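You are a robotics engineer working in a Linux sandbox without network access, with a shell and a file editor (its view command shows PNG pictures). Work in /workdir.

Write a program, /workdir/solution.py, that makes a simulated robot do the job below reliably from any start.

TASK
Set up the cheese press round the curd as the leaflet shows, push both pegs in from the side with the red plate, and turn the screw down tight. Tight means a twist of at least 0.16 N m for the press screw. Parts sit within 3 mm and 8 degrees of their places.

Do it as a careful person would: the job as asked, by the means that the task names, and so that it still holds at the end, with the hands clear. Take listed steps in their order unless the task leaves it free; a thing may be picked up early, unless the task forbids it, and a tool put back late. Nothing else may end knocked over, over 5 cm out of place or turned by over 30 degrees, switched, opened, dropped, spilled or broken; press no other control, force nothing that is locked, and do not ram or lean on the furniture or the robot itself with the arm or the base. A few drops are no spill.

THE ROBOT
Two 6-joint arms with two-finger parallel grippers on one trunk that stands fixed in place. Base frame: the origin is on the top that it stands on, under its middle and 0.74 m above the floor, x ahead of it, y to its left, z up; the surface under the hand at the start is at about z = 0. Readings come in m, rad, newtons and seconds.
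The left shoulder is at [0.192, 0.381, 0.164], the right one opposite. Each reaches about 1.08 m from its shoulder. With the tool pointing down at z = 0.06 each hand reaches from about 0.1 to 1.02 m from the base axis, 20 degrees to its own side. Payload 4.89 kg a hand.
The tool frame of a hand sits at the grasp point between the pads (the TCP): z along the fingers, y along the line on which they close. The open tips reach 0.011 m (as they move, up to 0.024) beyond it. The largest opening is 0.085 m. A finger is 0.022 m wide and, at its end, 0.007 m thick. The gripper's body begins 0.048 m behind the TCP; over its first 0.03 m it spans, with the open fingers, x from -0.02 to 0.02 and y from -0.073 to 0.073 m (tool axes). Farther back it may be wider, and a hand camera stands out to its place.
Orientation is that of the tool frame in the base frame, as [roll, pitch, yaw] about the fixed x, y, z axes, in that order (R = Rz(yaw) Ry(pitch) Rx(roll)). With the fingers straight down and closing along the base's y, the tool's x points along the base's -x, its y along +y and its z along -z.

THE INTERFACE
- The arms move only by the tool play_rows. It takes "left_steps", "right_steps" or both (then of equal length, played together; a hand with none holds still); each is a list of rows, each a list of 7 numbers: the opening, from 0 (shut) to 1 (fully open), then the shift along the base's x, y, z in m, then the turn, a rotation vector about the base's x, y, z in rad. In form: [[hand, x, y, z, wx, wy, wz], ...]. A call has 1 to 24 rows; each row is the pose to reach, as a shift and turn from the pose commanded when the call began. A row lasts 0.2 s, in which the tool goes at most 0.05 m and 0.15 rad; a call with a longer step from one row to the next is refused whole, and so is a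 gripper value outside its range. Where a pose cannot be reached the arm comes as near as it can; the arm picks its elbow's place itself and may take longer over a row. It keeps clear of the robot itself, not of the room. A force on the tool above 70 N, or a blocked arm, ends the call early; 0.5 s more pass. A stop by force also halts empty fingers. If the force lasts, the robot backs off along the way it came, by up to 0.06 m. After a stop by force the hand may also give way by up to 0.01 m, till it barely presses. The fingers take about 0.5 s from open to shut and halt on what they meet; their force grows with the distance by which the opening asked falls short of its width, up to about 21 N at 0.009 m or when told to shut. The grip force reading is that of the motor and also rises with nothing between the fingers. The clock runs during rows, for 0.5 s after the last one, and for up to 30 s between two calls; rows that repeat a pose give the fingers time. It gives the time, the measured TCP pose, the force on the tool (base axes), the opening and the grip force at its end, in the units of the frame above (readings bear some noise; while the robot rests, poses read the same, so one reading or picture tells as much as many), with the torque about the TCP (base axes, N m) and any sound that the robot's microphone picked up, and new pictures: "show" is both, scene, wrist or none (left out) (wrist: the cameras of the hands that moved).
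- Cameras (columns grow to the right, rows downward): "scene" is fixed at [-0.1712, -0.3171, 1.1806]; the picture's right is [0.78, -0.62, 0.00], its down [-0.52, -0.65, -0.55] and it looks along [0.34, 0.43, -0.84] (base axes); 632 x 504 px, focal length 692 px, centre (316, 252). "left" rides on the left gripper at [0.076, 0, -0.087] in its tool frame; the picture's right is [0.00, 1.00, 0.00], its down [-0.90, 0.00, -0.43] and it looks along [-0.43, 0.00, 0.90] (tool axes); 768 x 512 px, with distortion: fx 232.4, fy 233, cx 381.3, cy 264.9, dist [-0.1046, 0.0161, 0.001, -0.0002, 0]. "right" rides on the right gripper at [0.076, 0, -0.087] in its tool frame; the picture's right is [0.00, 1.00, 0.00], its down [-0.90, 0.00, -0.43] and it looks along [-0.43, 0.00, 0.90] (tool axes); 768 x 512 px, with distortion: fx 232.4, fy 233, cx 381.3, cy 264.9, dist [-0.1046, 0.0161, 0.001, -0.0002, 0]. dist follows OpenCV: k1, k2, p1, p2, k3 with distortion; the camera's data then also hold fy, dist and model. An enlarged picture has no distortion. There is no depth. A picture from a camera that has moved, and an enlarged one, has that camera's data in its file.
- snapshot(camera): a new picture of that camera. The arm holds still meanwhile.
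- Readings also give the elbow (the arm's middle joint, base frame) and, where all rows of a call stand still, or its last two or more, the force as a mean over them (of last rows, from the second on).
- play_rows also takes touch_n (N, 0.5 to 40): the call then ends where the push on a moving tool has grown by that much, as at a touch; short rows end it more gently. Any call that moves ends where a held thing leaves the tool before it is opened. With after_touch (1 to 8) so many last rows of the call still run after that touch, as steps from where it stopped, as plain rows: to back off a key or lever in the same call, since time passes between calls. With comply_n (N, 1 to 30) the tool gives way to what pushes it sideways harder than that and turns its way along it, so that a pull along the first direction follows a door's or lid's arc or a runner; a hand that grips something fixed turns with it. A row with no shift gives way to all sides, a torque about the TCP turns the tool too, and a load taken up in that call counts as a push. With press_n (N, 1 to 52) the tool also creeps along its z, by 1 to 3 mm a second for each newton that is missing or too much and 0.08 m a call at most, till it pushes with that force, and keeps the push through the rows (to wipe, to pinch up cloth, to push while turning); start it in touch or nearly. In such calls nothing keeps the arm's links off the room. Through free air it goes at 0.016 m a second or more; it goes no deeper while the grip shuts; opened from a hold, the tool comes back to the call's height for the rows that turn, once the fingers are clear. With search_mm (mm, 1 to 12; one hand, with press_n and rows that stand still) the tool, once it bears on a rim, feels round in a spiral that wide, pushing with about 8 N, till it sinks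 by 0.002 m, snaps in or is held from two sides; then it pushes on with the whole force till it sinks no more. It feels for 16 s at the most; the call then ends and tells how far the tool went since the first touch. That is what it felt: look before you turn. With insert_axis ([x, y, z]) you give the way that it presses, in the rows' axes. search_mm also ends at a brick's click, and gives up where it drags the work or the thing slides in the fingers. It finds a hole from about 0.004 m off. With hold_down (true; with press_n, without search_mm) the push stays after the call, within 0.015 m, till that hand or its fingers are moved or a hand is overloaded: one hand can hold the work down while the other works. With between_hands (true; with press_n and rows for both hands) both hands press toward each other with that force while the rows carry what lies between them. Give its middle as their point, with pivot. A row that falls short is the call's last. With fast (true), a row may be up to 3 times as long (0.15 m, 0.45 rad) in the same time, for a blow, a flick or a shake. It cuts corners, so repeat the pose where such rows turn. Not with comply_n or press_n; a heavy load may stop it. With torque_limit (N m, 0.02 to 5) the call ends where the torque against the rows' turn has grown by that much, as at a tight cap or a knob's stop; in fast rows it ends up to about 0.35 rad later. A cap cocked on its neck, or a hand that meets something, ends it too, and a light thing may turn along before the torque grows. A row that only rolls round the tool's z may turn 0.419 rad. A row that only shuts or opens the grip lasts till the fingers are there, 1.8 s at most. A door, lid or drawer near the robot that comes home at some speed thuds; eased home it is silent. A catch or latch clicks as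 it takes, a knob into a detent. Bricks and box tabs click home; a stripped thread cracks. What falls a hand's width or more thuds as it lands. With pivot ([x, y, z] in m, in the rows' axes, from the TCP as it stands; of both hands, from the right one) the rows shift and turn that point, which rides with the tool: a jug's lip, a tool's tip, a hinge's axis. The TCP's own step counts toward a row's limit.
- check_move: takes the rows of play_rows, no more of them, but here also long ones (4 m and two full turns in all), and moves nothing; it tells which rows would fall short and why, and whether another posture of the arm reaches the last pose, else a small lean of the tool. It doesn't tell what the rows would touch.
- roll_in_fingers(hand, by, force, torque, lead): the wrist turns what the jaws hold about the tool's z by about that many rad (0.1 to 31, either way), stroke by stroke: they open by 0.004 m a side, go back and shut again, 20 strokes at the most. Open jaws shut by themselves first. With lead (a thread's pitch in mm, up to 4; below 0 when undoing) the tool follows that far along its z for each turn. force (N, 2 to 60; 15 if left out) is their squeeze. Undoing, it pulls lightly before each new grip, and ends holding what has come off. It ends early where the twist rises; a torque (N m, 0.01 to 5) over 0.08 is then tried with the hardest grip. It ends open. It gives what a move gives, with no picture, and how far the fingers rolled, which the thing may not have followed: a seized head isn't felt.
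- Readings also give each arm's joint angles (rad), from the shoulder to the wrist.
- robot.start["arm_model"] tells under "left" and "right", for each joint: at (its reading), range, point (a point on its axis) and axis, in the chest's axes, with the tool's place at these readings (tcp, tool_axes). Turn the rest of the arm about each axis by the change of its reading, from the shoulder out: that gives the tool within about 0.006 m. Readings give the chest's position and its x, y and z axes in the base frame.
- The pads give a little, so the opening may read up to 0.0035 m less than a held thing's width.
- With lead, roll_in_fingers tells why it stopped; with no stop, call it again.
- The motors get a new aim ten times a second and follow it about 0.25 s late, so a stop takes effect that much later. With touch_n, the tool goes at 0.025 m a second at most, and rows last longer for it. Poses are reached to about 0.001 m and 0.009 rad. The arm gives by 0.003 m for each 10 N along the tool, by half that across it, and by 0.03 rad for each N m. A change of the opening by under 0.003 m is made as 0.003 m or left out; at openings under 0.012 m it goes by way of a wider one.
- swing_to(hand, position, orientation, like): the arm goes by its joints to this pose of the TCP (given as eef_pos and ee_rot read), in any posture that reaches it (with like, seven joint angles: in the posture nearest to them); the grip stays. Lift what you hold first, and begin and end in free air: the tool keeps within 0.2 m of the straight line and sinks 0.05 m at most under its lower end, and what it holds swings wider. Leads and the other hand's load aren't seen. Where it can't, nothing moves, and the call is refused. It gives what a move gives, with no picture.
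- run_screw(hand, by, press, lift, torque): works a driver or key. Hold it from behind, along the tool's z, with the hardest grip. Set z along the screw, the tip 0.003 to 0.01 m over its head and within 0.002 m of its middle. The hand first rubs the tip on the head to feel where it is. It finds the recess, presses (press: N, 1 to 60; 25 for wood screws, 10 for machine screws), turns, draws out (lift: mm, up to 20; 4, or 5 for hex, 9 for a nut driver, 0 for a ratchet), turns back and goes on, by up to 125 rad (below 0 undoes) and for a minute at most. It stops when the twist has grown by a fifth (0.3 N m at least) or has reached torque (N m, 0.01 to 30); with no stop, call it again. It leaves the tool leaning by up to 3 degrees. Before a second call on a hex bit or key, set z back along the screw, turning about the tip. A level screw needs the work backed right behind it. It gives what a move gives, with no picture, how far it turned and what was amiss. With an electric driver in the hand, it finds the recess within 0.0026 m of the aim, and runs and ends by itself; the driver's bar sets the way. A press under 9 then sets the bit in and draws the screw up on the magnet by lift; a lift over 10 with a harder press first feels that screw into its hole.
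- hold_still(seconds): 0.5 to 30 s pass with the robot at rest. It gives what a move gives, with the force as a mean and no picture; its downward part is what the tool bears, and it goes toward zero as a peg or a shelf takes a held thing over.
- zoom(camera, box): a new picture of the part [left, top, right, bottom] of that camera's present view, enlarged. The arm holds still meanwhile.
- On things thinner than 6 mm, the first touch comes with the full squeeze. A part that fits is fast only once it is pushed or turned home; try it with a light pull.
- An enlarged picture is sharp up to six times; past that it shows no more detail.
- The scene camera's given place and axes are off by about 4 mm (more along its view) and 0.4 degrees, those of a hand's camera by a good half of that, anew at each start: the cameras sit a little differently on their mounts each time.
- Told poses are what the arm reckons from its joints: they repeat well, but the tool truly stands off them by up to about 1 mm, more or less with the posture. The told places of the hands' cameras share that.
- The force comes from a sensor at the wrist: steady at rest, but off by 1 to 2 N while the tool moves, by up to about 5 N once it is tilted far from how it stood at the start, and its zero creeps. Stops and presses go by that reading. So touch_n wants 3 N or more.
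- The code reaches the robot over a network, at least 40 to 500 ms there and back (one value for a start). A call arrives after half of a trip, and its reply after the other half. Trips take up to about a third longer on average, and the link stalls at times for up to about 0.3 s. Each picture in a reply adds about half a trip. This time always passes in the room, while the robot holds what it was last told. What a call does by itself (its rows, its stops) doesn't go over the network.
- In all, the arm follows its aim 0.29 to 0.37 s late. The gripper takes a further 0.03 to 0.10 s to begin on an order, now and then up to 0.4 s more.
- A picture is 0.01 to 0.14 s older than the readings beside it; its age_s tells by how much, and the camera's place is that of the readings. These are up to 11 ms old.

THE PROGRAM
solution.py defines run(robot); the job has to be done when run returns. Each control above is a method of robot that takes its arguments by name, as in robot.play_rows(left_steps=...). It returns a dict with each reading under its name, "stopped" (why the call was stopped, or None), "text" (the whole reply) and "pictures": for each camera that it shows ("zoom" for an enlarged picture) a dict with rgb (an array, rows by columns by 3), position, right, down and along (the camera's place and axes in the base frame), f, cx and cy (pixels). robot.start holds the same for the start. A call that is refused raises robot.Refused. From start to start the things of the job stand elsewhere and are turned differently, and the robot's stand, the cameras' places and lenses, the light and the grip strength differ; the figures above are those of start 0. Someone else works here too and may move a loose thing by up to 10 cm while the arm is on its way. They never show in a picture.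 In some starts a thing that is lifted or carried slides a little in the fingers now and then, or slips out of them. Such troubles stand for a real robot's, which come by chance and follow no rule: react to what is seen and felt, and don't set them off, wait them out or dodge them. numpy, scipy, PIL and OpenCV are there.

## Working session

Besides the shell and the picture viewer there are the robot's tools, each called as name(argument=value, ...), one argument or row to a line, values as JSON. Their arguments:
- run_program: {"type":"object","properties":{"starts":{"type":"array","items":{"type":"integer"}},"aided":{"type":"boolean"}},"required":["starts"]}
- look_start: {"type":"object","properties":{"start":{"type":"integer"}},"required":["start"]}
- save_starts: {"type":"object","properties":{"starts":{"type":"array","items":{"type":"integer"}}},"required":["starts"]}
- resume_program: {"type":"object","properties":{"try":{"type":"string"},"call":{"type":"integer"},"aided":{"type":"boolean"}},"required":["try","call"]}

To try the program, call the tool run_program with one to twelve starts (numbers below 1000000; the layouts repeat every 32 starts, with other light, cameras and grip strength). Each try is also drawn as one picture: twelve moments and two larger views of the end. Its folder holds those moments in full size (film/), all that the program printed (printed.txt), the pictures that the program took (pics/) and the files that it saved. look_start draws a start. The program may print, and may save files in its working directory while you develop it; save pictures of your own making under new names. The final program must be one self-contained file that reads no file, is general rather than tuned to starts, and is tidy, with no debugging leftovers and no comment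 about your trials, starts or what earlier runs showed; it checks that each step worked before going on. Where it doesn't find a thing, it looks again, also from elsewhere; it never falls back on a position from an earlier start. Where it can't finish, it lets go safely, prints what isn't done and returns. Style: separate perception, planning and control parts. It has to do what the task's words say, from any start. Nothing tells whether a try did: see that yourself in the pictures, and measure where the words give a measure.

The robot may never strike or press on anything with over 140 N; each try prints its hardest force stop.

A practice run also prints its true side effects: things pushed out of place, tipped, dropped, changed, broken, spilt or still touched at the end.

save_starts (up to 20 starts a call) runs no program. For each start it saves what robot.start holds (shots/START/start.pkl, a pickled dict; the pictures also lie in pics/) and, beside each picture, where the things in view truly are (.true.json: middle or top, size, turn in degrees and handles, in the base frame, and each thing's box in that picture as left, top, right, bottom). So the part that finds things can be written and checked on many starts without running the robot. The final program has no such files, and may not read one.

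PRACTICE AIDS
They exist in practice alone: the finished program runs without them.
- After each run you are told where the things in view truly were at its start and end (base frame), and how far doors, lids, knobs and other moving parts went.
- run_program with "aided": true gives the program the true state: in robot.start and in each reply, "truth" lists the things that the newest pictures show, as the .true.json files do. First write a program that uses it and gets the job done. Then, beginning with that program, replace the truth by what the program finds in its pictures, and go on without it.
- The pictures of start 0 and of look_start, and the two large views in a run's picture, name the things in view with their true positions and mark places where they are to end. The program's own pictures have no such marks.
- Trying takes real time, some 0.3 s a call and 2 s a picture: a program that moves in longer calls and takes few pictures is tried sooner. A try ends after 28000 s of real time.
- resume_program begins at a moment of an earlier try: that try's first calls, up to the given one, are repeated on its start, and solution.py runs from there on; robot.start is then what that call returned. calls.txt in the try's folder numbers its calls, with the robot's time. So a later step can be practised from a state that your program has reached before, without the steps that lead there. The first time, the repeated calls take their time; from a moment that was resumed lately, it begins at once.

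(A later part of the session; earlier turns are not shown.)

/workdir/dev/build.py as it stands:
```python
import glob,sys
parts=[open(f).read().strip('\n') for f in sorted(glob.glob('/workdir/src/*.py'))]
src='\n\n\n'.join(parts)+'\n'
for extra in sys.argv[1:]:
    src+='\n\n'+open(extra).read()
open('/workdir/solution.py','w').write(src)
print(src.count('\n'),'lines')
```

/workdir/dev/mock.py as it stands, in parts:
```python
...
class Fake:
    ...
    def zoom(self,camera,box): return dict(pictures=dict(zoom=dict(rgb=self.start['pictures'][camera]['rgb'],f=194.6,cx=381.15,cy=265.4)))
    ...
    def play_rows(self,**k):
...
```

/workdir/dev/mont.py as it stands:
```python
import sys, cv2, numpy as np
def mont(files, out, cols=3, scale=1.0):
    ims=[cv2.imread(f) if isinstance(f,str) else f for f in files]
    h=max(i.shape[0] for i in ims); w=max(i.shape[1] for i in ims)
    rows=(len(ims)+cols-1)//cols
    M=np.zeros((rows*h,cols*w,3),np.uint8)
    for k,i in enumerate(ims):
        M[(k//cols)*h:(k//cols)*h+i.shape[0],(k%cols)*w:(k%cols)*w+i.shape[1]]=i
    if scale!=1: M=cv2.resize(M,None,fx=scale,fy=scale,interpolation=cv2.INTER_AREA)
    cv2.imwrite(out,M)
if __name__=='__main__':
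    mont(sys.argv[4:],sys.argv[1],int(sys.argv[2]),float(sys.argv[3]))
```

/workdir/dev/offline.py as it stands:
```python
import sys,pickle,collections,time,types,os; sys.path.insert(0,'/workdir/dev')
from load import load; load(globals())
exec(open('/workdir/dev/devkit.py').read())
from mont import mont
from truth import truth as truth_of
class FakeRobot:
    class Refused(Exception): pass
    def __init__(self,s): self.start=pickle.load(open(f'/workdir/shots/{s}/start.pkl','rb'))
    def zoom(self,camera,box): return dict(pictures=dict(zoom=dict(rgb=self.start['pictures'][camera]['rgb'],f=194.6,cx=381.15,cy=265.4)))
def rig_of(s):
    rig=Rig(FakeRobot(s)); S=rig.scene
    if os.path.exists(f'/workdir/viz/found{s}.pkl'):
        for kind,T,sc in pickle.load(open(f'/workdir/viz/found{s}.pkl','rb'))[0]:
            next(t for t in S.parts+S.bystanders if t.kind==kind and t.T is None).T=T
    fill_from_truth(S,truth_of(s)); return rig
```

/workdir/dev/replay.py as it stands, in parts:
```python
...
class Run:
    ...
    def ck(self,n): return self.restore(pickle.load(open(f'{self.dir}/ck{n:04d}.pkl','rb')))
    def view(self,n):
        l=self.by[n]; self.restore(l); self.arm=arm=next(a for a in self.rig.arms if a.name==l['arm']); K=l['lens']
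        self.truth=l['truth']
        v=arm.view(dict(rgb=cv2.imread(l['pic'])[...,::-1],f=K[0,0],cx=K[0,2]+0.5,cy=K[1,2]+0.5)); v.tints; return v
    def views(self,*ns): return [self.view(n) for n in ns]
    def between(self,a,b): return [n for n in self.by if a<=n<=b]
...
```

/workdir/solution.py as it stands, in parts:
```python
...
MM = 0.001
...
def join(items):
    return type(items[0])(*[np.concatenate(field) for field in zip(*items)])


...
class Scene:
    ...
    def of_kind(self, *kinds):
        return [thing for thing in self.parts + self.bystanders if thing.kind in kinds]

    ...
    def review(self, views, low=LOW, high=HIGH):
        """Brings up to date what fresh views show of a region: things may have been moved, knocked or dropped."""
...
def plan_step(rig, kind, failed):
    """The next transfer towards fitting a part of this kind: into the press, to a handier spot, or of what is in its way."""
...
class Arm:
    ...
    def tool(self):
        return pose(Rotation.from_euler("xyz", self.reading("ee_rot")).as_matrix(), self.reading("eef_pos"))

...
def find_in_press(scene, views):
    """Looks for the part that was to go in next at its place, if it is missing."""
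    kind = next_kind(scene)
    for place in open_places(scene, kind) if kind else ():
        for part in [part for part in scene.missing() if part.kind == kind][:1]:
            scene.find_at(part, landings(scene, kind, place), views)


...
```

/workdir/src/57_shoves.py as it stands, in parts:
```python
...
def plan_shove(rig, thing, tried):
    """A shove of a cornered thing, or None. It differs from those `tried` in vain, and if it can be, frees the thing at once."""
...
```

```bash
cd /workdir && cat > /tmp/p14b.py <<'EOF'
exec(open('/workdir/dev/replay.py').read())
R=Run('058_start14')
R.ck(438)
ns=R.between(439,450); views=R.views(*ns)
S=R.rig.scene; rig=R.rig
spot=np.array([0.298,0.271,0.108]); low,high=np.maximum(spot - [0.3, 0.3, 1], S.LOW), np.minimum(spot + [0.3, 0.3, 1], S.HIGH)
t=time.time(); find_in_press(S,views); S.review(views,low,high); print(time.time()-t)
peg=[p for p in S.of_kind('peg') if not p.fitted][0]; print(peg.T if peg.T is None else peg.middle)
for S.trim in (0,5*MM):
    P=plan_step(rig,'peg',[]); print(P and (P.cost,P.arm.name,P.grasp.cost,P.place.side), time.time()-t)
sh=plan_shove(rig,peg,[]); print(sh and (sh.arm.name, sh.way), time.time()-t)
EOF
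python dev/build.py; python /tmp/p14b.py; cp /tmp/final_v2.py solution.py;  grep -v "    held \|wind" runs/058_start4/log.txt | grep -n -B14 -A14 "70\b\|force" | cut -c1-200 | head -120
```

```text
3253 lines
26.97120237350464
[0.30251941 0.28639272 0.04108819]
None 49.428648233413696
None 71.10546374320984
None 81.91953325271606
24-[95 240s c114]   seat dish True [0.5 0.6 1.8]
25-[95 240s c124] == drainer drainer left cost 4.28 g0.86 w76/85 tilt 15 side 0 at [0.255 0.382 0.01 ] park -1.0
26-[98 256s c125]     refit drainer 0.93 v1 d[-0.1  0.4 -0.8] r2 e[ 0.  -0.2 -0.2]
27-[100 258s c125]     refit drainer 0.94 v1 d[-0.1  0.  -0.2] r0 e[-0.1 -0.2 -0.4]
28-[102 262s c125]     go touch 5 -> False off[ 0.1  0.2 -0.4] F[-0.1  0.9  1.5] gap 85.1
29-[103 264s c125]     grip gap 75.2 f40.4
30-[111 275s c126]     refit base 0.94 v2 d[-0.4  0.3  0.4] r2 e[-0.4 -0.3 -0.6]
31-[111 275s c126]     refit dish 0.92 v2 d[ 0.6 -0.1  0. ] r0 e[-0.1  0.3 -0. ]
32-[114 278s c127]     refit base 0.93 v2 d[-0.2  0.1 -0.1] r0 e[-0.5 -0.2 -0.7]
33-[114 278s c128]     refit dish 0.89 v2 d[-0.  0. -0.] r0 e[-0.3  0.4 -0.1]
34-[116 282s c128]     go touch 4 -> True off[ 0.6 -0.   7.3] F[ 0.2 -0.5  1.4] gap 75.2
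35-[116 282s c128]   pushed drainer [0.3 0.6 3.6]
36-[120 288s c128]     refit drainer 0.93 v1 d[-0.8  0.2 -0.1] r3 e[-0.5 -0.1 -0.2]
37-[120 288s c128]   seat drainer True [0.1 0.3 1. ]
38:[120 288s c132] == curd curd left cost 3.08 g0.70 w56/74 tilt 6 side 0 at [0.245 0.264 0.018] park -1.0
39-[123 296s c132]     refit curd 0.81 v1 d[-0.4  0.2 -0.5] r1 e[-0.3  0.1 -0.2]
40-[125 298s c132]     refit curd 0.75 v1 d[ 0.1  0.  -0.1] r0 e[-0.2  0.1 -0.3]
41-[127 302s c132]     go touch 5 -> False off[ 0.2 -0.1  0.2] F[-0.2  0.8  1.5] gap 73.9
42-[128 303s c132]     grip gap 51.5 f2.0
43-[136 316s c135]     refit base 0.84 v2 d[0. 0. 0.] r0 e[-0.5 -0.2 -0.7]
44-[137 316s c142]     relocate_press True
45-[137 316s c142]     refit drainer 0.76 v2 d[ 0.3 -0.1 -0.1] r0 e[-0.2 -0.7  0.1]
46-[140 326s c144]     refit base 0.84 v2 d[0. 0. 0.] r0 e[-0.5 -0.7 -0.2]
47-[141 326s c150]     relocate_press True
48-[141 326s c150]     refit drainer 0.66 v2 d[-0.  -0.1 -0. ] r0 e[-0.2 -0.3 -0.3]
49-[143 338s c150]   pushed curd [0.8 0.6 2.1]
50-[147 343s c150]     refit curd 0.74 v1 d[-0.1  0.4 -0.5] r3 e[ 0.2 -0.2 -0.1]
51-[147 343s c150]   seat curd True [0.3 0.6 1. ]
52-[150 358s c159]     refit hoop 0.87 v1 d[-0.   0.4 -1.6] r2 e[0.  0.3 0.4]
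--
207-[457 1097s c486]     go touch 5 -> False off[-0.1  0.1  0.3] F[-0.3  1.1  0.1] gap 33.3
208-[458 1099s c486]     grip gap 0.0 f31.4
209-[459 1101s c486] TROUBLE the fingers did not shut on the peg as they should
210-[460 1103s c486] -- look_again [ 0.068 -0.114  0.007]
211-[472 1136s c487]     refit peg 0.18 v4 d[0. 0. 0.] r0 e[ -3.3 -14.1   1.4]
212-[472 1136s c488]     refit rest 0.58 v2 d[ 1.4 -1.2 -0.6] r3 e[ 0.5 -1.3  0.2]
213-[472 1136s c490] |     found | peg 0.94 [ 0.07 -0.1 ]
214-[472 1136s c490] |     found | rest 0.58 [ 0.26 -0.34]
215-[472 1136s c491]   lies peg [295.1 255.5   6.1] axis [ 0.99 -0.09  0.11]
216-[472 1136s c491]   lies peg [ 158.4 -259.7    5. ] axis [ 0.19 -0.97  0.11]
217-[472 1136s c493] == peg peg right cost 1.52 g0.35 w16/34 tilt 14 side 1 at [ 0.561 -0.311  0.008] park -1.0
218-[475 1150s c494]     refit peg 0.94 v1 d[ 0.5  0.  -0.5] r2 e[-0.8 -1.2  1.2]
219-[477 1152s c494]     refit peg 0.93 v1 d[ 0.1 -0.3  0.2] r0 e[-0.7 -1.5  1.4]
220-[479 1156s c494]     go touch 5 -> False off[-0.1 -0.4  0.2] F[-0.8 -0.3  0.5] gap 33.9
221:[480 1156s c494]   STOP play_rows stopped in row 1 (right hand): the force on the tool passed its limit at 70 N (the readings are from after the stop); the commanded pose is now the me
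222-[481 1157s c494]   STOP play_rows stopped in row 2 (right hand): the held thing left the tool; the commanded pose is now the measured one
223-[482 1159s c494]     grip gap 0.0 f32.6
224-[483 1161s c494] TROUBLE the fingers did not shut on the peg as they should
225-[484 1163s c494] -- look_again [ 0.561 -0.311  0.007]
226-[495 1193s c495]     refit peg 0.25 v4 d[0. 0. 0.] r0 e[-13.7  -6.5   1.4]
227-[495 1193s c497] |     found | peg 0.94 [ 0.57 -0.31]
228-[495 1193s c498]   lies peg [287.9 268.7   4.1] axis [0.99 0.08 0.11]
229-[495 1193s c498]   lies peg [ 158.4 -259.7    5. ] axis [ 0.19 -0.97  0.11]
230-[495 1193s c503] == peg peg left cost 2.45 g0.35 w16/34 tilt 26 side -1 at [ 0.071 -0.1    0.007] park -1.0
231-[501 1217s c503]     refit peg 0.96 v1 d[-0.4  0.5 -0.4] r2 e[-0.1  0.2  0.2]
232-[503 1219s c503]     refit peg 0.96 v1 d[ 0.1 -0.1  0.2] r2 e[-0.1  0.1  0.4]
233-[505 1223s c503]     go touch 5 -> False off[-0.1  0.  -0.5] F[-1.2  1.1  1.4] gap 33.9
234-[506 1225s c503]     grip gap 15.7 f40.3
235-[512 1232s c504]     refit beam 0.61 v2 d[0. 0. 0.] r0 e[ 0.4 -0.8  1.7]
--
312-[641 1577s c646]     refit beam 0.89 v2 d[-0.9  0.1 -0.1] r2 e[-1.2 -0.4 -0.4]
313-[641 1577s c647]     refit post 0.88 v2 d[-1.7  0.7 -0.7] r8 e[-0.7  0.1  0.1]
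314-[641 1577s c647]     refit beam 0.89 v2 d[-0.1 -0.2  0. ] r1 e[-1.4 -0.5 -0.3]
315-[644 1580s c647]     refit beam 0.88 v2 d[0.4 0.2 0.2] r2 e[-1.  -0.3 -0.1]
316-[644 1580s c647]     refit post 0.91 v2 d[ 0.9 -0.1 -0.3] r5 e[ 0.1 -0.  -0.2]
317-[644 1580s c648]     refit beam 0.88 v2 d[ 0.1  0.1 -0. ] r0 e[-0.9 -0.2 -0.2]
318-[646 1587s c648]     go touch 5 -> False off[-0.5 -0.2  0.7] F[-1.2 -1.3 -0.5] gap 15.7
319-[646 1587s c648]   pushed peg [-0.4  0.6  3.4]
320-[650 1592s c648]     refit peg 0.92 v1 d[-0.6 -0.2  0.5] r3 e[-1.5  0.3  1.4]
321-[650 1592s c648]   seat peg True [0.1 1.2 1.1]
322-[651 1592s c648]     refit post 0.82 v1 d[-0.3 -0.2 -0. ] r8 e[-0.2 -0.2 -0.2]
323-[651 1592s c648]     refit beam 0.90 v1 d[0.6 0.1 0.1] r3 e[-0.4 -0.1 -0.1]
324-[651 1592s c649]     refit peg 0.92 v1 d[ 0.   0.1 -0. ] r4 e[-1.4  0.4  1.4]
325-[651 1592s c649]   peg gap 0.9
326:[651 1592s c649] == screw screw right cost 0.86 g0.00 w52/70 tilt 31 side 0 at [ 0.354 -0.374  0.016] park -1.0
327-[656 1611s c651]     refit screw 0.81 v1 d[-0.1  0.9  1.3] r9 e[-0.9 -0.7  1.3]
328-[658 1613s c651]     refit screw 0.80 v1 d[ 0.4  0.  -0.8] r5 e[-0.5 -0.7  0.6]
329:[660 1617s c651]     go touch 5 -> False off[ 0.6 -0.2 -0.3] F[0.1 2.7 0.1] gap 70.1
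330-[661 1619s c651]     grip gap 51.8 f40.3
331-[668 1630s c652]     look covers 0.94 f285
332-[669 1630s c655]     refit beam 0.93 v3 d[ 0.7 -1.5 -0. ] r2 e[ 0.3 -1.6 -0.1]
333-[669 1630s c656]     refit beam 0.93 v3 d[ 0. -0.  0.] r0 e[ 0.3 -1.6 -0.1]
334-[672 1636s c656]     look covers 0.94 f283
335-[673 1636s c658]     refit beam 0.91 v3 d[ 0.4 -0.1 -0.1] r2 e[ 0.7 -1.7 -0.1]
336-[673 1636s c658]     refit beam 0.91 v3 d[-0.  0. -0.] r0 e[ 0.7 -1.7 -0.1]
337-[676 1647s c658]     go touch 4 -> True off[-0.2 -0.2  7.6] F[-1.5 -3.1 -0.5] gap 51.8
338-[676 1647s c658]   pushed screw [0.6 0.3 3.7]
339-[680 1652s c659]     refit screw 0.80 v1 d[ 1.1 -2.   0.8] r20 e[ 1.6 -3.8  0.9]
340-[680 1652s c659]   seat screw True [1.4 2.2 5.8]
341-[680 1652s c659] -- look_again [0.353 0.017 0.169]
342-[693 1688s c669] -- look_again [0.352 0.019 0.169]
343-[705 1740s c679] END
```

```bash
cd /workdir && grep -h "^trouble" runs/04[5-9]*/printed.txt runs/05[0-6]*/printed.txt | sed 's/\(left\|right\)/X/' | sort | uniq -c | sort -rn; ls -d runs/04[5-9]* runs/05[0-6]* | wc -l; grep -v "    held \|wind" runs/058_start4/log.txt | sed -n 185,210p | cut -c1-200; sed -n 1,91p src/54_grasps.py | grep -n -i -B2 -A12 "peg"
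```

```text
     19 trouble: no way was found to take the peg where it lay
     13 trouble: the X arm could not go all the way
     10 trouble: no way was found to take the follower where it lay
      8 trouble: the hoop would not go into its place
      7 trouble: the peg slipped out of the X hand
      7 trouble: the X arm found no free route
      6 trouble: the post slipped out of the X hand
      4 trouble: the beam slipped out of the X hand
      3 trouble: the peg does not seem to sit X
      3 trouble: the dish slipped out of the X hand
      2 trouble: the post can't be brought to its place as it is held
      2 trouble: the curd is not where it was seen
      2 trouble: the beam has to be taken another way
      2 trouble: the X hand's grip was unsteady
      2 trouble: the X arm stopped short of the peg
      1 trouble: the screw would not go into its place
      1 trouble: the screw slipped out of the X hand
      1 trouble: the post would not go into its place
      1 trouble: the post has to be taken another way
      1 trouble: the peg would not go into its place
      1 trouble: the peg has to be taken another way
      1 trouble: the peg can't be brought to its place as it is held
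      1 trouble: the hoop is not where it was seen
      1 trouble: the follower slipped out of the X hand
      1 trouble: the follower is not where it was seen
      1 trouble: the follower has to be taken another way
      1 trouble: the curd has to be taken another way
      1 trouble: the block slipped out of the X hand
53
[423 1030s c477] |     found | beam 0.83 [0.24 0.03]
[423 1030s c477]   lies beam [   1.4 -109.6   14.6] axis [-0.99 -0.11  0.  ]
[423 1030s c479] == beam beam right cost 2.01 g1.00 w36/43 tilt 0 side 0 at [0.243 0.033 0.015] park -1.0
[428 1051s c480]     refit beam 0.89 v1 d[-0.  -1.   0.8] r4 e[ 0.3 -0.7  0.5]
[430 1053s c480]     look covers 0.75 f253
[430 1053s c480]     refit beam 0.92 v1 d[ 0.  -0.  -0.1] r0 e[ 0.3 -0.8  0.4]
[432 1057s c480]     go touch 5 -> False off[-0.2 -0.1 -0.6] F[-0.3  0.9  0.4] gap 42.9
[433 1058s c480]     grip gap 35.8 f40.7
[436 1062s c480]     look covers 0.89 f228
[439 1066s c480]     look covers 0.93 f229
[440 1066s c480]     look covers 0.90 f232
[440 1066s c481]     refit base 0.96 v2 d[-0.3  0.   1.8] r2 e[-0.5 -0.1  1.4]
[442 1068s c481]     look covers 0.93 f229
[443 1068s c481]     look covers 0.90 f233
[443 1068s c481]     refit base 0.95 v2 d[-0.3 -0.7 -0.4] r0 e[-0.8 -0.8  1. ]
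[446 1077s c481]     go touch 4 -> True off[-0.2  0.2  5.5] F[-0.6  0.3  0.3] gap 35.8
[446 1077s c481]   pushed beam [-1.4  0.2  2.6]
[450 1082s c482]     refit beam 0.93 v1 d[ 0.1 -0.1 -0. ] r2 e[ 0.4 -0.8  0.3]
[450 1082s c482]   seat beam True [-1.4  0.1  0.5]
[450 1082s c485] == peg peg right cost 1.50 g0.35 w16/34 tilt 14 side 1 at [ 0.069 -0.113  0.006] park -1.0
[453 1091s c485]     refit peg 0.95 v1 d[-0.7 -1.3  1.2] r10 e[-0.1 -1.4  1.3]
[455 1093s c486]     refit peg 0.95 v1 d[-0.1  0.3  0.1] r2 e[-0.3 -1.1  1.4]
[457 1097s c486]     go touch 5 -> False off[-0.1  0.1  0.3] F[-0.3  1.1  0.1] gap 33.3
[458 1099s c486]     grip gap 0.0 f31.4
[459 1101s c486] TROUBLE the fingers did not shut on the peg as they should
[460 1103s c486] -- look_again [ 0.068 -0.114  0.007]
55-                ] + leaning(24.3, 0, 28, (0,), cost=3.0) + both_ways(
56-                    [grasp for offset in (-40, 40) for grasp in pinch([offset, 1, 11.75], -Y, Z, 23.5, 3.0)])
57:    if kind == "peg":
58-        heads = [grasp for tilt, offset in ((0, 57), (-20, 55.5), (-40, 52), (20, 57), (40, 55)) for grasp in
59-                 leaning(-5, 5, 15.6, (tilt,), X, Y, offset)]
60-        heads += [g._replace(T=tipped(roll, Z) @ g.T) for roll in (-7.5, 7.5) for tilt, offset in ((0, 57), (-30, 50.5))
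61-                  for g in leaning(-3.8, 5, 15.6, (tilt,), X, Y, offset, cost=0.8)]
62-        heads += leaning(-2.4, 5, 15.6, (0,), X, Y, 55, cost=2.5)
63-        heads += [grasp for offset in (30, 19) for grasp in leaning(-2.5, 3, 7.6, (0, -25, 25, -45, 45), X, Y, offset, cost=2.0)]
64-        level = rests_of(kind)[1][:3, :3]
65:        ends = both_ways([g._replace(T=shift(PEG_LENGTH / 2 * Z) @ g.T) for offset in (0, -6.5, 6.5) for g in leaning(
66:            -5.2, 0, PEG_LENGTH / MM, (0,), level[1], level[2], offset, 3.0 + abs(offset) / 10)])
67-        return [g._replace(T=g.T @ turn(Z, np.pi)) for g in heads] + [g._replace(cost=g.cost + 0.8) for g in heads] + ends
68-    if kind == "screw":
69-        knobs = [grasp for tilt, cost in ((0, 0), (45, 0), (30, 0.3), (60, 0.2), (75, 0.4), (-75, 0.8))
70-                 for grasp in through(80, 8, 51.8, (tilt,), cost)]
71-        return knobs + both_ways(through(46.5, 7, 11.8, (90,), 1.0) + through(33, 5, 11.8, (90,), 1.4)
72-                                 + through(43, 4, 11.8, (120, 135), 1.8) + pinch([-12, 0, 79.6], X, Z, 17, 2.0))
73-    if kind == "curd":
74-        return [grasp for tilt in (0, -6, 6, -12, 12, -30) for grasp in leaning(15.5, 4, 56, (tilt,), cost=abs(tilt) / 10)
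75-                ] + through(19, 8, 56, (-45, 45), 3.0)
76-    if kind == "hoop":
77-        return leaning(24, 12, 66.8, wide)
78-    if kind == "follower":
```

```bash
cd /workdir && sed -n 1,40p src/54_grasps.py && sed -n 1,60p src/22_robot_shapes.py && grep -n "calibrate" runs/058_start4/log.txt; grep -h "calibrate" runs/05[78]*/log.txt | head -20
```

```text
# ======================================================================================
# Planning: grasps
# ======================================================================================

Grasp = namedtuple("Grasp", "T width gap cost")
Grasp.__doc__ = "The tool's pose in the part's frame, the width held, the gap on the way in, and a penalty."


def pinch(tip, approach, closing, width, cost):
    """Grasps with the finger tips at a point, with more or less play; lengths in millimetres."""
    T = frame(MM * np.asarray(tip, float) - finger_reach(width * MM) * approach, approach, np.cross(closing, approach))
    gaps = {min((width + 2 * play) * MM, FULL_GAP): extra for play, extra in ((2, 1.5), (3.5, 0.5), (9, 0.0))}
    return [Grasp(T, width * MM, gap, cost + extra) for gap, extra in gaps.items()]


def leaning(lowest, depth, width, tilts, closing=Y, up=Z, offset=0.0, cost=0.0):
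    """Grasps across the line along `up`, leaning from it by the given degrees; the pads stay above `lowest`.

    A positive lean brings the camera's side of the hand down."""
    across, found = np.cross(closing, up), []
    for tilt in np.radians(tilts):
        approach = np.sin(tilt) * across - np.cos(tilt) * up
        tip = (offset + depth * np.sin(tilt)) * across + (lowest + 11 * abs(np.sin(tilt))) * up
        found += pinch(tip, approach, closing, width, cost + abs(tilt))
    return found


def through(height, depth, width, tilts, cost):
    """Grasps across a round part, at any lean from its axis, whose pads are centred on the axis at a height."""
    approaches = [np.sin(tilt) * X - np.cos(tilt) * Z for tilt in np.radians(tilts)]
    return [grasp for approach in approaches for grasp in pinch(height * Z + depth * approach, approach, Y, width, cost)]


def both_ways(grasps):
    return grasps + [grasp._replace(T=grasp.T @ turn(Z, np.pi)) for grasp in grasps]


def grasp_catalogue(kind):
    slight, wide = (0, -20, 20), (0, -20, 20, -45, 45, -65, 65)
    if kind == "dish":
# ======================================================================================
# The robot's own shape
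# ======================================================================================

FULL_GAP, PAD_GIVE = 0.0853, 1.3 * MM
CAMERA_MOUNT = frame((0.0756, 0, -0.087), (-0.4307, 0, 0.9025), Y)
TOOL_DOWN = frame((0, 0, 0), -Z, -X)

# The robot may stop an arm that comes nearer than this to its own shoulder and column, a column's foot, or the other arm.
OWN_BERTH, FOOT_BERTH, OTHER_BERTH, LEAST_BERTH = 0.028, 0.042, 0.034, 0.005


def finger_reach(gap):
    """How far the finger tips stand beyond the tool's origin at an opening."""
    return 0.011 - 0.044 + np.sqrt(0.0575 ** 2 - (0.037 - (FULL_GAP - gap) / 2) ** 2)


def bar(a, b, width, thickness):
    """A link of the gripper, between two points (y, z) of the tool frame."""
    a, b = np.array([0, *a]), np.array([0, *b])
    half = np.array([width, thickness, thickness]) / 2
    return Block(-half, half + np.linalg.norm(b - a) * Z, radius=0.45 * thickness, place=frame(a, b - a, X))


def finger_pads(gap):
    y, tip = gap / 2, finger_reach(gap)
    return [Block((-0.011, y, tip - 0.038), (0.011, y + 0.0073, tip), place=turn(Z, a)) for a in (0, np.pi)]


@lru_cache(None)
def gripper_body(gap_mm):
    """The gripper in the tool frame, for an opening in whole millimetres."""
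    gap = gap_mm * MM
    y, tip, shut = gap / 2, finger_reach(gap), 1 - gap / FULL_GAP
    solids = finger_pads(gap)
    elbow = (0.063 - 0.012 * shut ** 1.5, -0.088 + 0.024 * shut)
    for a in (0, np.pi):
        solids.append(Block((-0.008, y + 0.007, tip - 0.045), (0.008, y + 0.0138, tip - 0.0065), place=turn(Z, a)))
    for s in (-1, 1):
        inner, outer = (s * (y + 0.0075), tip - 0.043), (s * (y + 0.026), tip - 0.051)
        solids += [bar(inner, (s * 0.013, -0.078), 0.036, 0.012), bar(inner, outer, 0.026, 0.012),
                   bar(outer, (s * elbow[0], elbow[1]), 0.027, 0.013)]
    solids += [Block((-0.017, -0.022, -0.075), (0.017, 0.022, -0.049)),
               Block((-0.02, -0.05, -0.095), (0.02, 0.05, -0.066), radius=0.012)]
    return Body(solids)


def spheres_in(block):
    """Spheres (x, y, z, radius) that fill a block."""
    radius = block.half.min()
    ticks = [np.linspace(lo + radius, hi - radius, int(np.ceil((hi - lo - 2 * radius) / (1.9 * radius) - 0.01)) + 1)
             for lo, hi in zip(block.low, block.high)]
    centres = apply(block.place, list(itertools.product(*ticks)))
    return np.column_stack([centres, np.full(len(centres), radius)])


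@lru_cache(None)
def hand_spheres(gap_mm):
    """Rows of (x, y, z, radius, margin) that stand for the gripper and its camera."""
    solids = gripper_body(gap_mm).solids
8:[55 136s c81]   calibrate left True 5 [-2.  -0.9  2.2] [-1.4 -0.  -1.8]
9:[68 169s c83]   calibrate right True 5 [ 1.3 -1.1  1.3] [ 1.  -0.6  0.3]
[64 145s c86]   calibrate right True 5 [ 0.8 -0.3 -6.3] [-2.3 -3.  -4.6]
[79 182s c89]   calibrate left True 5 [0.3 0.1 1.2] [ 2.5 -3.7  3.7]
[59 147s c79]   calibrate right True 5 [ 0.1 -0.8  2.7] [-0.3  0.6 -1.4]
[74 188s c83]   calibrate left True 5 [0.3 0.9 1.2] [-2.1 -0.5  1.6]
[60 149s c80]   calibrate right True 5 [-2.7 -0.6 -2.2] [-0.9  1.8 -0.4]
[75 193s c83]   calibrate left True 5 [-0.3  0.2 -0.8] [ 2.1 -4.3 -2.6]
[55 137s c75]   calibrate left True 5 [ 0.4 -0.7 -4.3] [-0.6 -3.9 -0.7]
[68 169s c77]   calibrate right True 5 [-0.2 -1.6  1.1] [ 0.5  3.1 -2.8]
[60 143s c71]   calibrate right True 5 [ 1.1 -1.7  1.6] [ 1.3 -2.2 -2.6]
[75 183s c74]   calibrate left True 5 [ 1.4 -1.3 -1.9] [ 5.9 -2.   0.5]
[64 162s c71]   calibrate right True 5 [-0.4  2.  -0.2] [-1.8  3.1  0.8]
[79 203s c73]   calibrate left True 5 [-0.7  1.8 -2.1] [ 3.5  0.2 -5. ]
[55 136s c81]   calibrate left True 5 [-2.  -0.9  2.2] [-1.4 -0.  -1.8]
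[68 169s c83]   calibrate right True 5 [ 1.3 -1.1  1.3] [ 1.  -0.6  0.3]
[85 208s c161]   calibrate right True 5 [-0.4  0.1  1.6] [ 3.4  2.1 -1.7]
[100 246s c163]   calibrate left True 5 [ 0.8  1.6 -2.6] [-1.8 -2.5  2.6]
```

```bash
cd /workdir && cat > /tmp/p4.py <<'EOF'
exec(open('/workdir/dev/replay.py').read())
R=Run('058_start4')
ns=[453,455,475,477,501,503]
os.system('python dev/mont.py /tmp/m4.png 2 0.8 '+' '.join(R.by[n]['pic'] for n in ns))
for n in ns:
    v=R.view(n); a=R.arm; print(n,a.name,np.round(a.tool[:3,3],4),np.round(a.tool[:3,2],3),np.round(a.tool[:3,1],3),np.round(a.joints,2),[ (t['centre'],t['foot_top_z']) for t in R.truth if 'peg' in t['name']])
EOF
python dev/build.py; python /tmp/p4.py; cp /tmp/final_v2.py solution.py
```

```text
3253 lines
453 right [ 0.0224 -0.1253  0.1034] [ 0.241  0.059 -0.969] [-0.243  0.97  -0.002] [ 1.43 -0.36  2.57  2.3   1.8   1.17] [([0.068, -0.113, 0.006], [-0.006, 0.019]), ([0.562, -0.31, 0.006], [-0.006, 0.019]), ([0.26, -0.34, 0.007], [0.0, 0.014])]
455 right [ 0.0311 -0.1233  0.0663] [ 0.234  0.057 -0.971] [-0.237  0.971  0.   ] [ 1.39 -0.26  2.63  2.48  1.79  1.14] [([0.068, -0.113, 0.006], [-0.006, 0.019]), ([0.562, -0.31, 0.006], [-0.006, 0.019]), ([0.26, -0.34, 0.007], [0.0, 0.014])]
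475 right [ 0.5492 -0.3568  0.1053] [ 0.055  0.232 -0.971] [-0.971  0.239  0.002] [-0.27  0.12  2.13  2.24  1.33 -1.6 ] [([0.562, -0.31, 0.006], [-0.006, 0.019])]
477 right [ 0.5524 -0.3478  0.0661] [ 0.055  0.232 -0.971] [-0.971  0.239  0.002] [-0.25  0.2   2.16  2.36  1.33 -1.58] [([0.562, -0.31, 0.006], [-0.006, 0.019])]
501 left [ 0.087  -0.0994  0.0975] [-0.446 -0.02  -0.895] [-0.048  0.999  0.001] [1.06 0.25 1.97 2.01 1.16 1.06] [([0.071, -0.1, 0.006], [-0.008, 0.02]), ([0.575, -0.305, 0.006], [-0.008, 0.02]), ([0.26, -0.34, 0.007], [0.0, 0.014])]
503 left [ 0.0691 -0.0994  0.0618] [-0.438 -0.022 -0.899] [-0.047  0.999 -0.001] [1.09 0.3  2.03 2.13 1.16 1.1 ] [([0.071, -0.1, 0.006], [-0.008, 0.02]), ([0.575, -0.305, 0.006], [-0.008, 0.02]), ([0.26, -0.34, 0.007], [0.0, 0.014])]
```

View /tmp/m4.png

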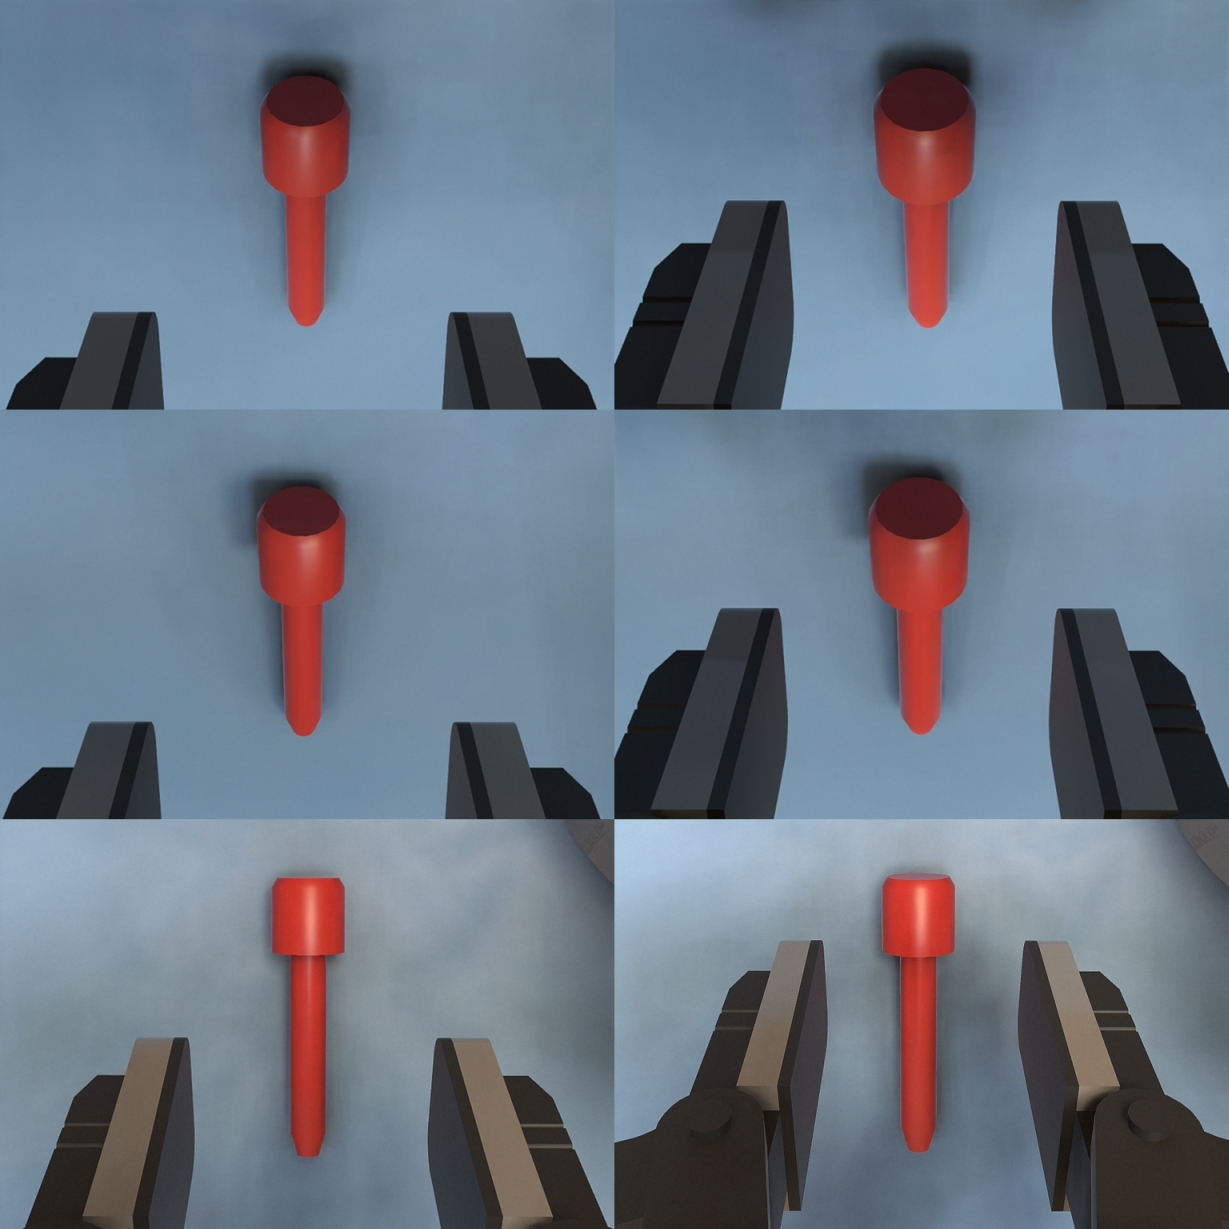

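```bash
cd /workdir && ls runs/058_start4/ck* | tr '\n' ' '; sed -n 450,462p runs/058_start4/calls.txt; cat dev/corner.py; grep -l "did not shut on the peg" runs/*/printed.txt; grep -l "passed its limit" runs/*/log.txt
```

```text
runs/058_start4/ck0068.pkl runs/058_start4/ck0095.pkl runs/058_start4/ck0120.pkl runs/058_start4/ck0147.pkl runs/058_start4/ck0181.pkl runs/058_start4/ck0203.pkl runs/058_start4/ck0241.pkl runs/058_start4/ck0265.pkl runs/058_start4/ck0280.pkl runs/058_start4/ck0320.pkl runs/058_start4/ck0344.pkl runs/058_start4/ck0371.pkl runs/058_start4/ck0415.pkl runs/058_start4/ck0450.pkl runs/058_start4/ck0459.pkl runs/058_start4/ck0483.pkl runs/058_start4/ck0523.pkl runs/058_start4/ck0531.pkl runs/058_start4/ck0567.pkl runs/058_start4/ck0584.pkl runs/058_start4/ck0603.pkl runs/058_start4/ck0613.pkl runs/058_start4/ck0651.pkl runs/058_start4/ck0680.pkl runs/058_start4/ck0693.pkl 450 1082.6 s zoom
451 1087.9 s play_rows
452 1091.2 s play_rows
453 1091.3 s zoom
454 1093.0 s play_rows
455 1093.1 s zoom
456 1094.4 s play_rows
457 1097.2 s play_rows
458 1098.7 s play_rows
459 1100.8 s play_rows
460 1103.2 s play_rows
461 1105.5 s play_rows
462 1105.6 s zoom
# ---- development only: puts parts flush along the base, or lets them go over it, to practise getting them out (after dev/spy.py)
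import random
CORNER = dict(done=set(), chance=globals().get('CORNER_CHANCE', dict(curd=0.25, hoop=0.3, follower=0.3, block=0.4, post=0.4, beam=0.5, peg=1, screw=0.3)),
              over=globals().get('OVER', dict(peg=0.4, block=0.3, screw=0.3, follower=0.3)))
def _to_wall(job, th):
    rig, S, kind = job.rig, job.scene, th.kind
    for _ in range(25):
        rests = table_poses(kind); rest = random.choice(rests[1:] if kind in ('post', 'hoop', 'curd', 'block') else rests)
        if kind == 'follower': rest = rests_of(kind)[1]
        k = random.choice((1, 3, 1, 3, 0, 2)); W = S.base.T @ turn(Z, k * np.pi / 2); half, other = (0.118, 0.068) if k % 2 == 0 else (0.068, 0.118)
        R = turn(Z, (np.pi / 2 if kind == 'beam' else 0) + np.pi * random.randint(0, 1) + (random.uniform(0, 3.2) if kind in ('block', 'follower', 'curd', 'hoop') else random.gauss(0, 0.04))) @ rest
        gap = 0.05 if kind in ('curd', 'hoop', 'follower') else 0.034
        T = W @ shift(half + gap - apply(R, skin_of(kind)[0])[:, 0].min(), random.uniform(-1, 1) * max(other - th.body.radius - 0.01, 0.01), 0) @ R
        T[2, 3] = R[2, 3]
        if S.distance(apply(T, skin_of(kind)[0][::5]), 0.03, [th]).min() < 0.015: continue
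        way = -(gap + 0.005) * W[:3, 0]
        with imagined(th, T):
            tools, costs = shoving_poses(S, th, way, True)
            if not (len(tools) and best_hand(rig, lambda arm: best_shove(arm, th, way, tools, costs))): continue
        with rig.arms_parked(Arm.PARKING):
            P = plan_transfer(rig.ready_arms, [th], [Place(T, -Z, 0.008, None)])
        if P: break
    else:
        return log('  STOP (made) no corner for', kind)
    P.arm.other.park(P.parking); take(P.arm, th, P.grasp, P.tool); deliver(P.arm, P.place)
    gap = apply(inverse(W) @ th.T, skin_of(kind)[0])[:, 0].min() - half; way = -(gap + 0.006) * W[:3, 0]
    tools, costs = shoving_poses(S, th, way, True)
    chosen = len(tools) and best_hand(rig, lambda arm: best_shove(arm, th, way, tools, costs))
    if chosen: shove_clear(Shove(*chosen, th, th.middle, way))
    log('  STOP (made) cornered', kind, 'wall', k, bool(chosen))
    job.doubtful.append(th.middle)
def _over_base(job, th):
    rig, S, kind = job.rig, job.scene, th.kind
    P = plan_step(rig, kind, [])
    if not P or P.thing.kind != kind: return
    th = P.thing; P.arm.other.park(P.parking); take(P.arm, th, P.grasp, P.tool); arm = P.arm
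    for n in range(400):
        spot = apply(S.base.T, [random.uniform(-.11, .11), random.choice((-1, 1)) * random.uniform(0.03, .06), 0.05 + th.body.radius + n * 0.0005])
        T = turn(Z, random.uniform(-1.5, 1.5)) @ arm.aim; T[:3, 3] += spot - apply(T @ arm.load.T, th.body.middle)
        if arm.mover(0.04, arm.load).room(arm.kinematics.solve(T))[0] > 0.008 and arm.travel(T, 0.6): break
    arm.grip(arm.gap + 0.012); arm.grip(arm.gap)
    log('  STOP (made) let go of', kind, 'at', np.round(apply(inverse(S.base.T), spot), 3))
    th.held, arm.load = False, None; job.doubtful.append(spot)
_fetch = Job.fetch
def _cornering(job, kind):
    parts = [p for p in job.scene.loose() if p.kind == kind]
    if parts and kind not in CORNER['done'] and (len(parts) == 1 or kind == 'post' and random.random() < 0.5):
        CORNER['done'].add(kind)
        if random.random() < CORNER['chance'].get(kind, 0):
            return (_over_base if random.random() < CORNER['over'].get(kind, 0) else _to_wall)(job, parts[0])
    return _fetch(job, kind)
Job.fetch = _cornering
def _off(r, x, rig, spot):
    for t in SPY['truth']:
        kind = ALL.get(t['name'])
        if kind in KIT:
            near = min([np.linalg.norm(p.middle - t['centre']) for p in rig.scene.of_kind(kind) if p.T is not None] + [9])
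            if near > 0.005: log('  STOP (off)', kind, t['centre'], 'tilt', t.get('tilt'), f'{near*1000:.0f} mm')
    for p in rig.scene.loose():
        if p.kind == next_kind(rig.scene): log('  lies', p.kind, mm(apply(inverse(rig.scene.base.T), p.middle)), 'axis', np.round(rig.scene.base.T[:3, :3].T @ p.T[:3, 0 if p.kind == 'beam' else 2], 2))
hook(G, 'look_again', after=_off)
hook(G, 'plan_shove', after=lambda r, x, rig, th, tried: log('== shove', th.kind, r and f"{r.arm.name} way(base) {mm(rig.scene.base.T[:3, :3].T @ r.way)} z {np.round(rig.scene.base.T[:3, :3].T @ r.tool[:3, 2], 2)}"))
hook(G, 'plan_elbow_room', after=lambda r, x, *a: log('== room', r and r.thing.kind))
runs/032_start5/printed.txt
runs/036_start16/printed.txt
runs/058_start4/printed.txt
runs/041_start105/log.txt
runs/058_start4/log.txt
```

```bash
cd /workdir && cat > solution.py <<'EOF'
import numpy as np
def run(robot):
    def show(tag, r):
        print(tag, r['right_eef_pos'], r['right_ee_rot'], 'F', r['right_force'], 'gap', r['right_finger_gap'], r['right_grasp_force'], r.get('stopped'),
              [(t['centre'], t['yaw'], t.get('tilt')) for t in r.get('truth', []) if 'peg' in t['name']])
    show('start', robot.start)
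    r = robot.zoom(camera='right', box=[280, 220, 490, 360]); print([(t['centre'], t['yaw'], t.get('tilt')) for t in r.get('truth', []) if 'peg' in t['name']])
    for gap in (24, 19, 15, 11, 0):
        r = robot.play_rows(right_steps=[[gap / 85.3, 0, 0, 0, 0, 0, 0]] * 3); show(gap, r)
        r = robot.zoom(camera='right', box=[280, 220, 490, 360]); print([(t['centre'], t['yaw'], t.get('tilt')) for t in r.get('truth', []) if 'peg' in t['name']])
EOF
```

```text
(no output)
```

resume_program(
  try="058_start4",
  call=457,
  aided=true,
)

```text
start 4: the program ran to its end; ended at 1106 s after 11 calls; force stops 0; side effects: cp peg0 is still touched; picture: runs/059_start4/film.png
truly, at the start (base frame, m): cheese press base middle [0.352, 0.019, 0.021], turned -98.0 degrees; press post middle [0.104, -0.24, 0.014], turned -154.0 degrees; press post middle [0.592, -0.245, 0.096], turned 164.0 degrees; locking peg middle [0.562, -0.31, 0.006], turned -15.0 degrees; whey dish middle [0.093, 0.2, 0.012], turned 116.0 degrees; drainer middle [0.255, 0.383, 0.009], turned 35.0 degrees; round curd middle [0.245, 0.264, 0.018], turned 140.0 degrees; mould hoop middle [0.113, -0.032, 0.026], turned 129.0 degrees; follower middle [0.291, -0.169, 0.017], turned 112.0 degrees; pressure block middle [0.267, -0.253, 0.013], turned 43.0 degrees; cross beam middle [0.23, 0.015, 0.015], turned -90.0 degrees; press screw middle [0.355, -0.372, 0.016], turned -162.0 degrees; leaflet middle [0.599, 0.082, 0.133], turned -84.0 degrees; post holder middle [0.445, -0.24, 0.017], turned -90.0 degrees; gingerbread man middle [0.46, -0.445, 0.045], turned -90.0 degrees; yellow lollipop middle [0.355, -0.457, 0.037], turned -90.0 degrees
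truly, at the end (base frame, m): cheese press base middle [0.352, 0.019, 0.021], turned -98.0 degrees; press post middle [0.364, 0.106, 0.107], turned 82.0 degrees; locking peg middle [0.069, -0.114, 0.007], turned -76.0 degrees; press post middle [0.339, -0.069, 0.107], turned -98.0 degrees; locking peg middle [0.562, -0.31, 0.006], turned -15.0 degrees; whey dish middle [0.351, 0.018, 0.048], turned 138.0 degrees; drainer middle [0.352, 0.019, 0.049], turned -123.0 degrees; mould hoop middle [0.352, 0.018, 0.071], turned 52.0 degrees; follower middle [0.352, 0.018, 0.097], turned 134.0 degrees; pressure block middle [0.352, 0.018, 0.115], turned 66.0 degrees; cross beam middle [0.351, 0.019, 0.169], turned -98.0 degrees; press screw middle [0.355, -0.372, 0.016], turned -162.0 degrees; peg rest middle [0.26, -0.34, 0.007], turned -90.0 degrees; red lollipop middle [0.27, -0.433, 0.037], turned -90.0 degrees; post holder middle [0.445, -0.24, 0.017], turned -90.0 degrees
start [0.0395, -0.1212, 0.0329] [3.141, 0.242, -2.894] F [-0.3, 1.1, 0.1] gap 0.0333 0.0 None [([0.562, -0.31, 0.006], -15.0, 13), ([0.26, -0.34, 0.007], -90.0, 0)]
[([0.068, -0.113, 0.006], -75.0, 13), ([0.562, -0.31, 0.006], -15.0, 13), ([0.26, -0.34, 0.007], -90.0, 0)]
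24 [0.0394, -0.1212, 0.0329] [3.141, 0.242, -2.894] F [-0.6, 1.2, 0.0] gap 0.0243 0.0 None [([0.068, -0.113, 0.006], -75.0, 13), ([0.562, -0.31, 0.006], -15.0, 13), ([0.26, -0.34, 0.007], -90.0, 0)]
[([0.068, -0.113, 0.006], -75.0, 13), ([0.562, -0.31, 0.006], -15.0, 13), ([0.26, -0.34, 0.007], -90.0, 0)]
19 [0.0394, -0.1212, 0.0329] [3.141, 0.242, -2.894] F [-0.6, 1.1, 0.0] gap 0.0192 0.2 None [([0.068, -0.113, 0.006], -75.0, 13), ([0.562, -0.31, 0.006], -15.0, 13), ([0.26, -0.34, 0.007], -90.0, 0)]
[([0.068, -0.113, 0.006], -75.0, 13), ([0.562, -0.31, 0.006], -15.0, 13), ([0.26, -0.34, 0.007], -90.0, 0)]
15 [0.0394, -0.1212, 0.0329] [3.141, 0.242, -2.894] F [-0.4, 1.0, 0.3] gap 0.0157 0.6 None [([0.069, -0.114, 0.007], -76.0, 13), ([0.562, -0.31, 0.006], -15.0, 13), ([0.26, -0.34, 0.007], -90.0, 0)]
[([0.069, -0.114, 0.007], -76.0, 13), ([0.562, -0.31, 0.006], -15.0, 13), ([0.26, -0.34, 0.007], -90.0, 0)]
11 [0.0394, -0.1212, 0.0329] [3.141, 0.242, -2.894] F [-0.5, 1.4, 0.3] gap 0.0157 19.3 None [([0.069, -0.114, 0.007], -76.0, 13), ([0.562, -0.31, 0.006], -15.0, 13), ([0.26, -0.34, 0.007], -90.0, 0)]
[([0.069, -0.114, 0.007], -76.0, 13), ([0.562, -0.31, 0.006], -15.0, 13), ([0.26, -0.34, 0.007], -90.0, 0)]
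0 [0.0394, -0.1212, 0.0329] [3.141, 0.242, -2.894] F [-0.6, 1.3, 0.1] gap 0.0157 40.5 None [([0.069, -0.114, 0.007], -76.0, 13), ([0.562, -0.31, 0.006], -15.0, 13), ([0.26, -0.34, 0.007], -90.0, 0)]
[([0.069, -0.114, 0.007], -76.0, 13), ([0.562, -0.31, 0.006], -15.0, 13), ([0.26, -0.34, 0.007], -90.0, 0)]
```

```bash
cd /workdir && sed -i 's/for gap in (24, 19, 15, 11, 0)/for gap in (0,)/' solution.py
```

```text
(no output)
```

resume_program(
  try="058_start4",
  call=457,
  aided=true,
)

```text
start 4: the program ran to its end; ended at 1099 s after 3 calls; force stops 0; side effects: cp peg0 is still touched; picture: runs/060_start4/film.png
truly, at the start (base frame, m): cheese press base middle [0.352, 0.019, 0.021], turned -98.0 degrees; press post middle [0.104, -0.24, 0.014], turned -154.0 degrees; press post middle [0.592, -0.245, 0.096], turned 164.0 degrees; locking peg middle [0.562, -0.31, 0.006], turned -15.0 degrees; whey dish middle [0.093, 0.2, 0.012], turned 116.0 degrees; drainer middle [0.255, 0.383, 0.009], turned 35.0 degrees; round curd middle [0.245, 0.264, 0.018], turned 140.0 degrees; mould hoop middle [0.113, -0.032, 0.026], turned 129.0 degrees; follower middle [0.291, -0.169, 0.017], turned 112.0 degrees; pressure block middle [0.267, -0.253, 0.013], turned 43.0 degrees; cross beam middle [0.23, 0.015, 0.015], turned -90.0 degrees; press screw middle [0.355, -0.372, 0.016], turned -162.0 degrees; leaflet middle [0.599, 0.082, 0.133], turned -84.0 degrees; post holder middle [0.445, -0.24, 0.017], turned -90.0 degrees; gingerbread man middle [0.46, -0.445, 0.045], turned -90.0 degrees; yellow lollipop middle [0.355, -0.457, 0.037], turned -90.0 degrees
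truly, at the end (base frame, m): cheese press base middle [0.352, 0.019, 0.021], turned -98.0 degrees; press post middle [0.364, 0.106, 0.107], turned 82.0 degrees; locking peg middle [0.07, -0.112, 0.008], turned -81.0 degrees; press post middle [0.339, -0.069, 0.107], turned -98.0 degrees; locking peg middle [0.562, -0.31, 0.006], turned -15.0 degrees; whey dish middle [0.351, 0.018, 0.048], turned 138.0 degrees; drainer middle [0.352, 0.019, 0.049], turned -123.0 degrees; mould hoop middle [0.352, 0.018, 0.071], turned 52.0 degrees; follower middle [0.352, 0.018, 0.097], turned 134.0 degrees; pressure block middle [0.352, 0.018, 0.115], turned 66.0 degrees; cross beam middle [0.351, 0.019, 0.169], turned -98.0 degrees; press screw middle [0.355, -0.372, 0.016], turned -162.0 degrees; peg rest middle [0.26, -0.34, 0.007], turned -90.0 degrees; red lollipop middle [0.27, -0.433, 0.037], turned -90.0 degrees; post holder middle [0.445, -0.24, 0.017], turned -90.0 degrees
start [0.0395, -0.1212, 0.0329] [3.141, 0.242, -2.894] F [-0.3, 1.1, 0.1] gap 0.0333 0.0 None [([0.068, -0.113, 0.006], -75.0, 13), ([0.562, -0.31, 0.006], -15.0, 13), ([0.26, -0.34, 0.007], -90.0, 0)]
[([0.068, -0.113, 0.006], -75.0, 13), ([0.562, -0.31, 0.006], -15.0, 13), ([0.26, -0.34, 0.007], -90.0, 0)]
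0 [0.0385, -0.1195, 0.0383] [3.135, 0.244, -2.895] F [-4.2, 0.2, 14.8] gap 0.0 31.2 None [([0.07, -0.112, 0.008], -81.0, 46), ([0.562, -0.31, 0.006], -15.0, 13), ([0.26, -0.34, 0.007], -90.0, 0)]
[([0.07, -0.112, 0.008], -81.0, 46), ([0.562, -0.31, 0.006], -15.0, 13), ([0.26, -0.34, 0.007], -90.0, 0)]
```

```bash
cd /workdir && sed -i 's/for gap in (0,)/for gap in (15.1, 0)/' solution.py
```

```text
(no output)
```

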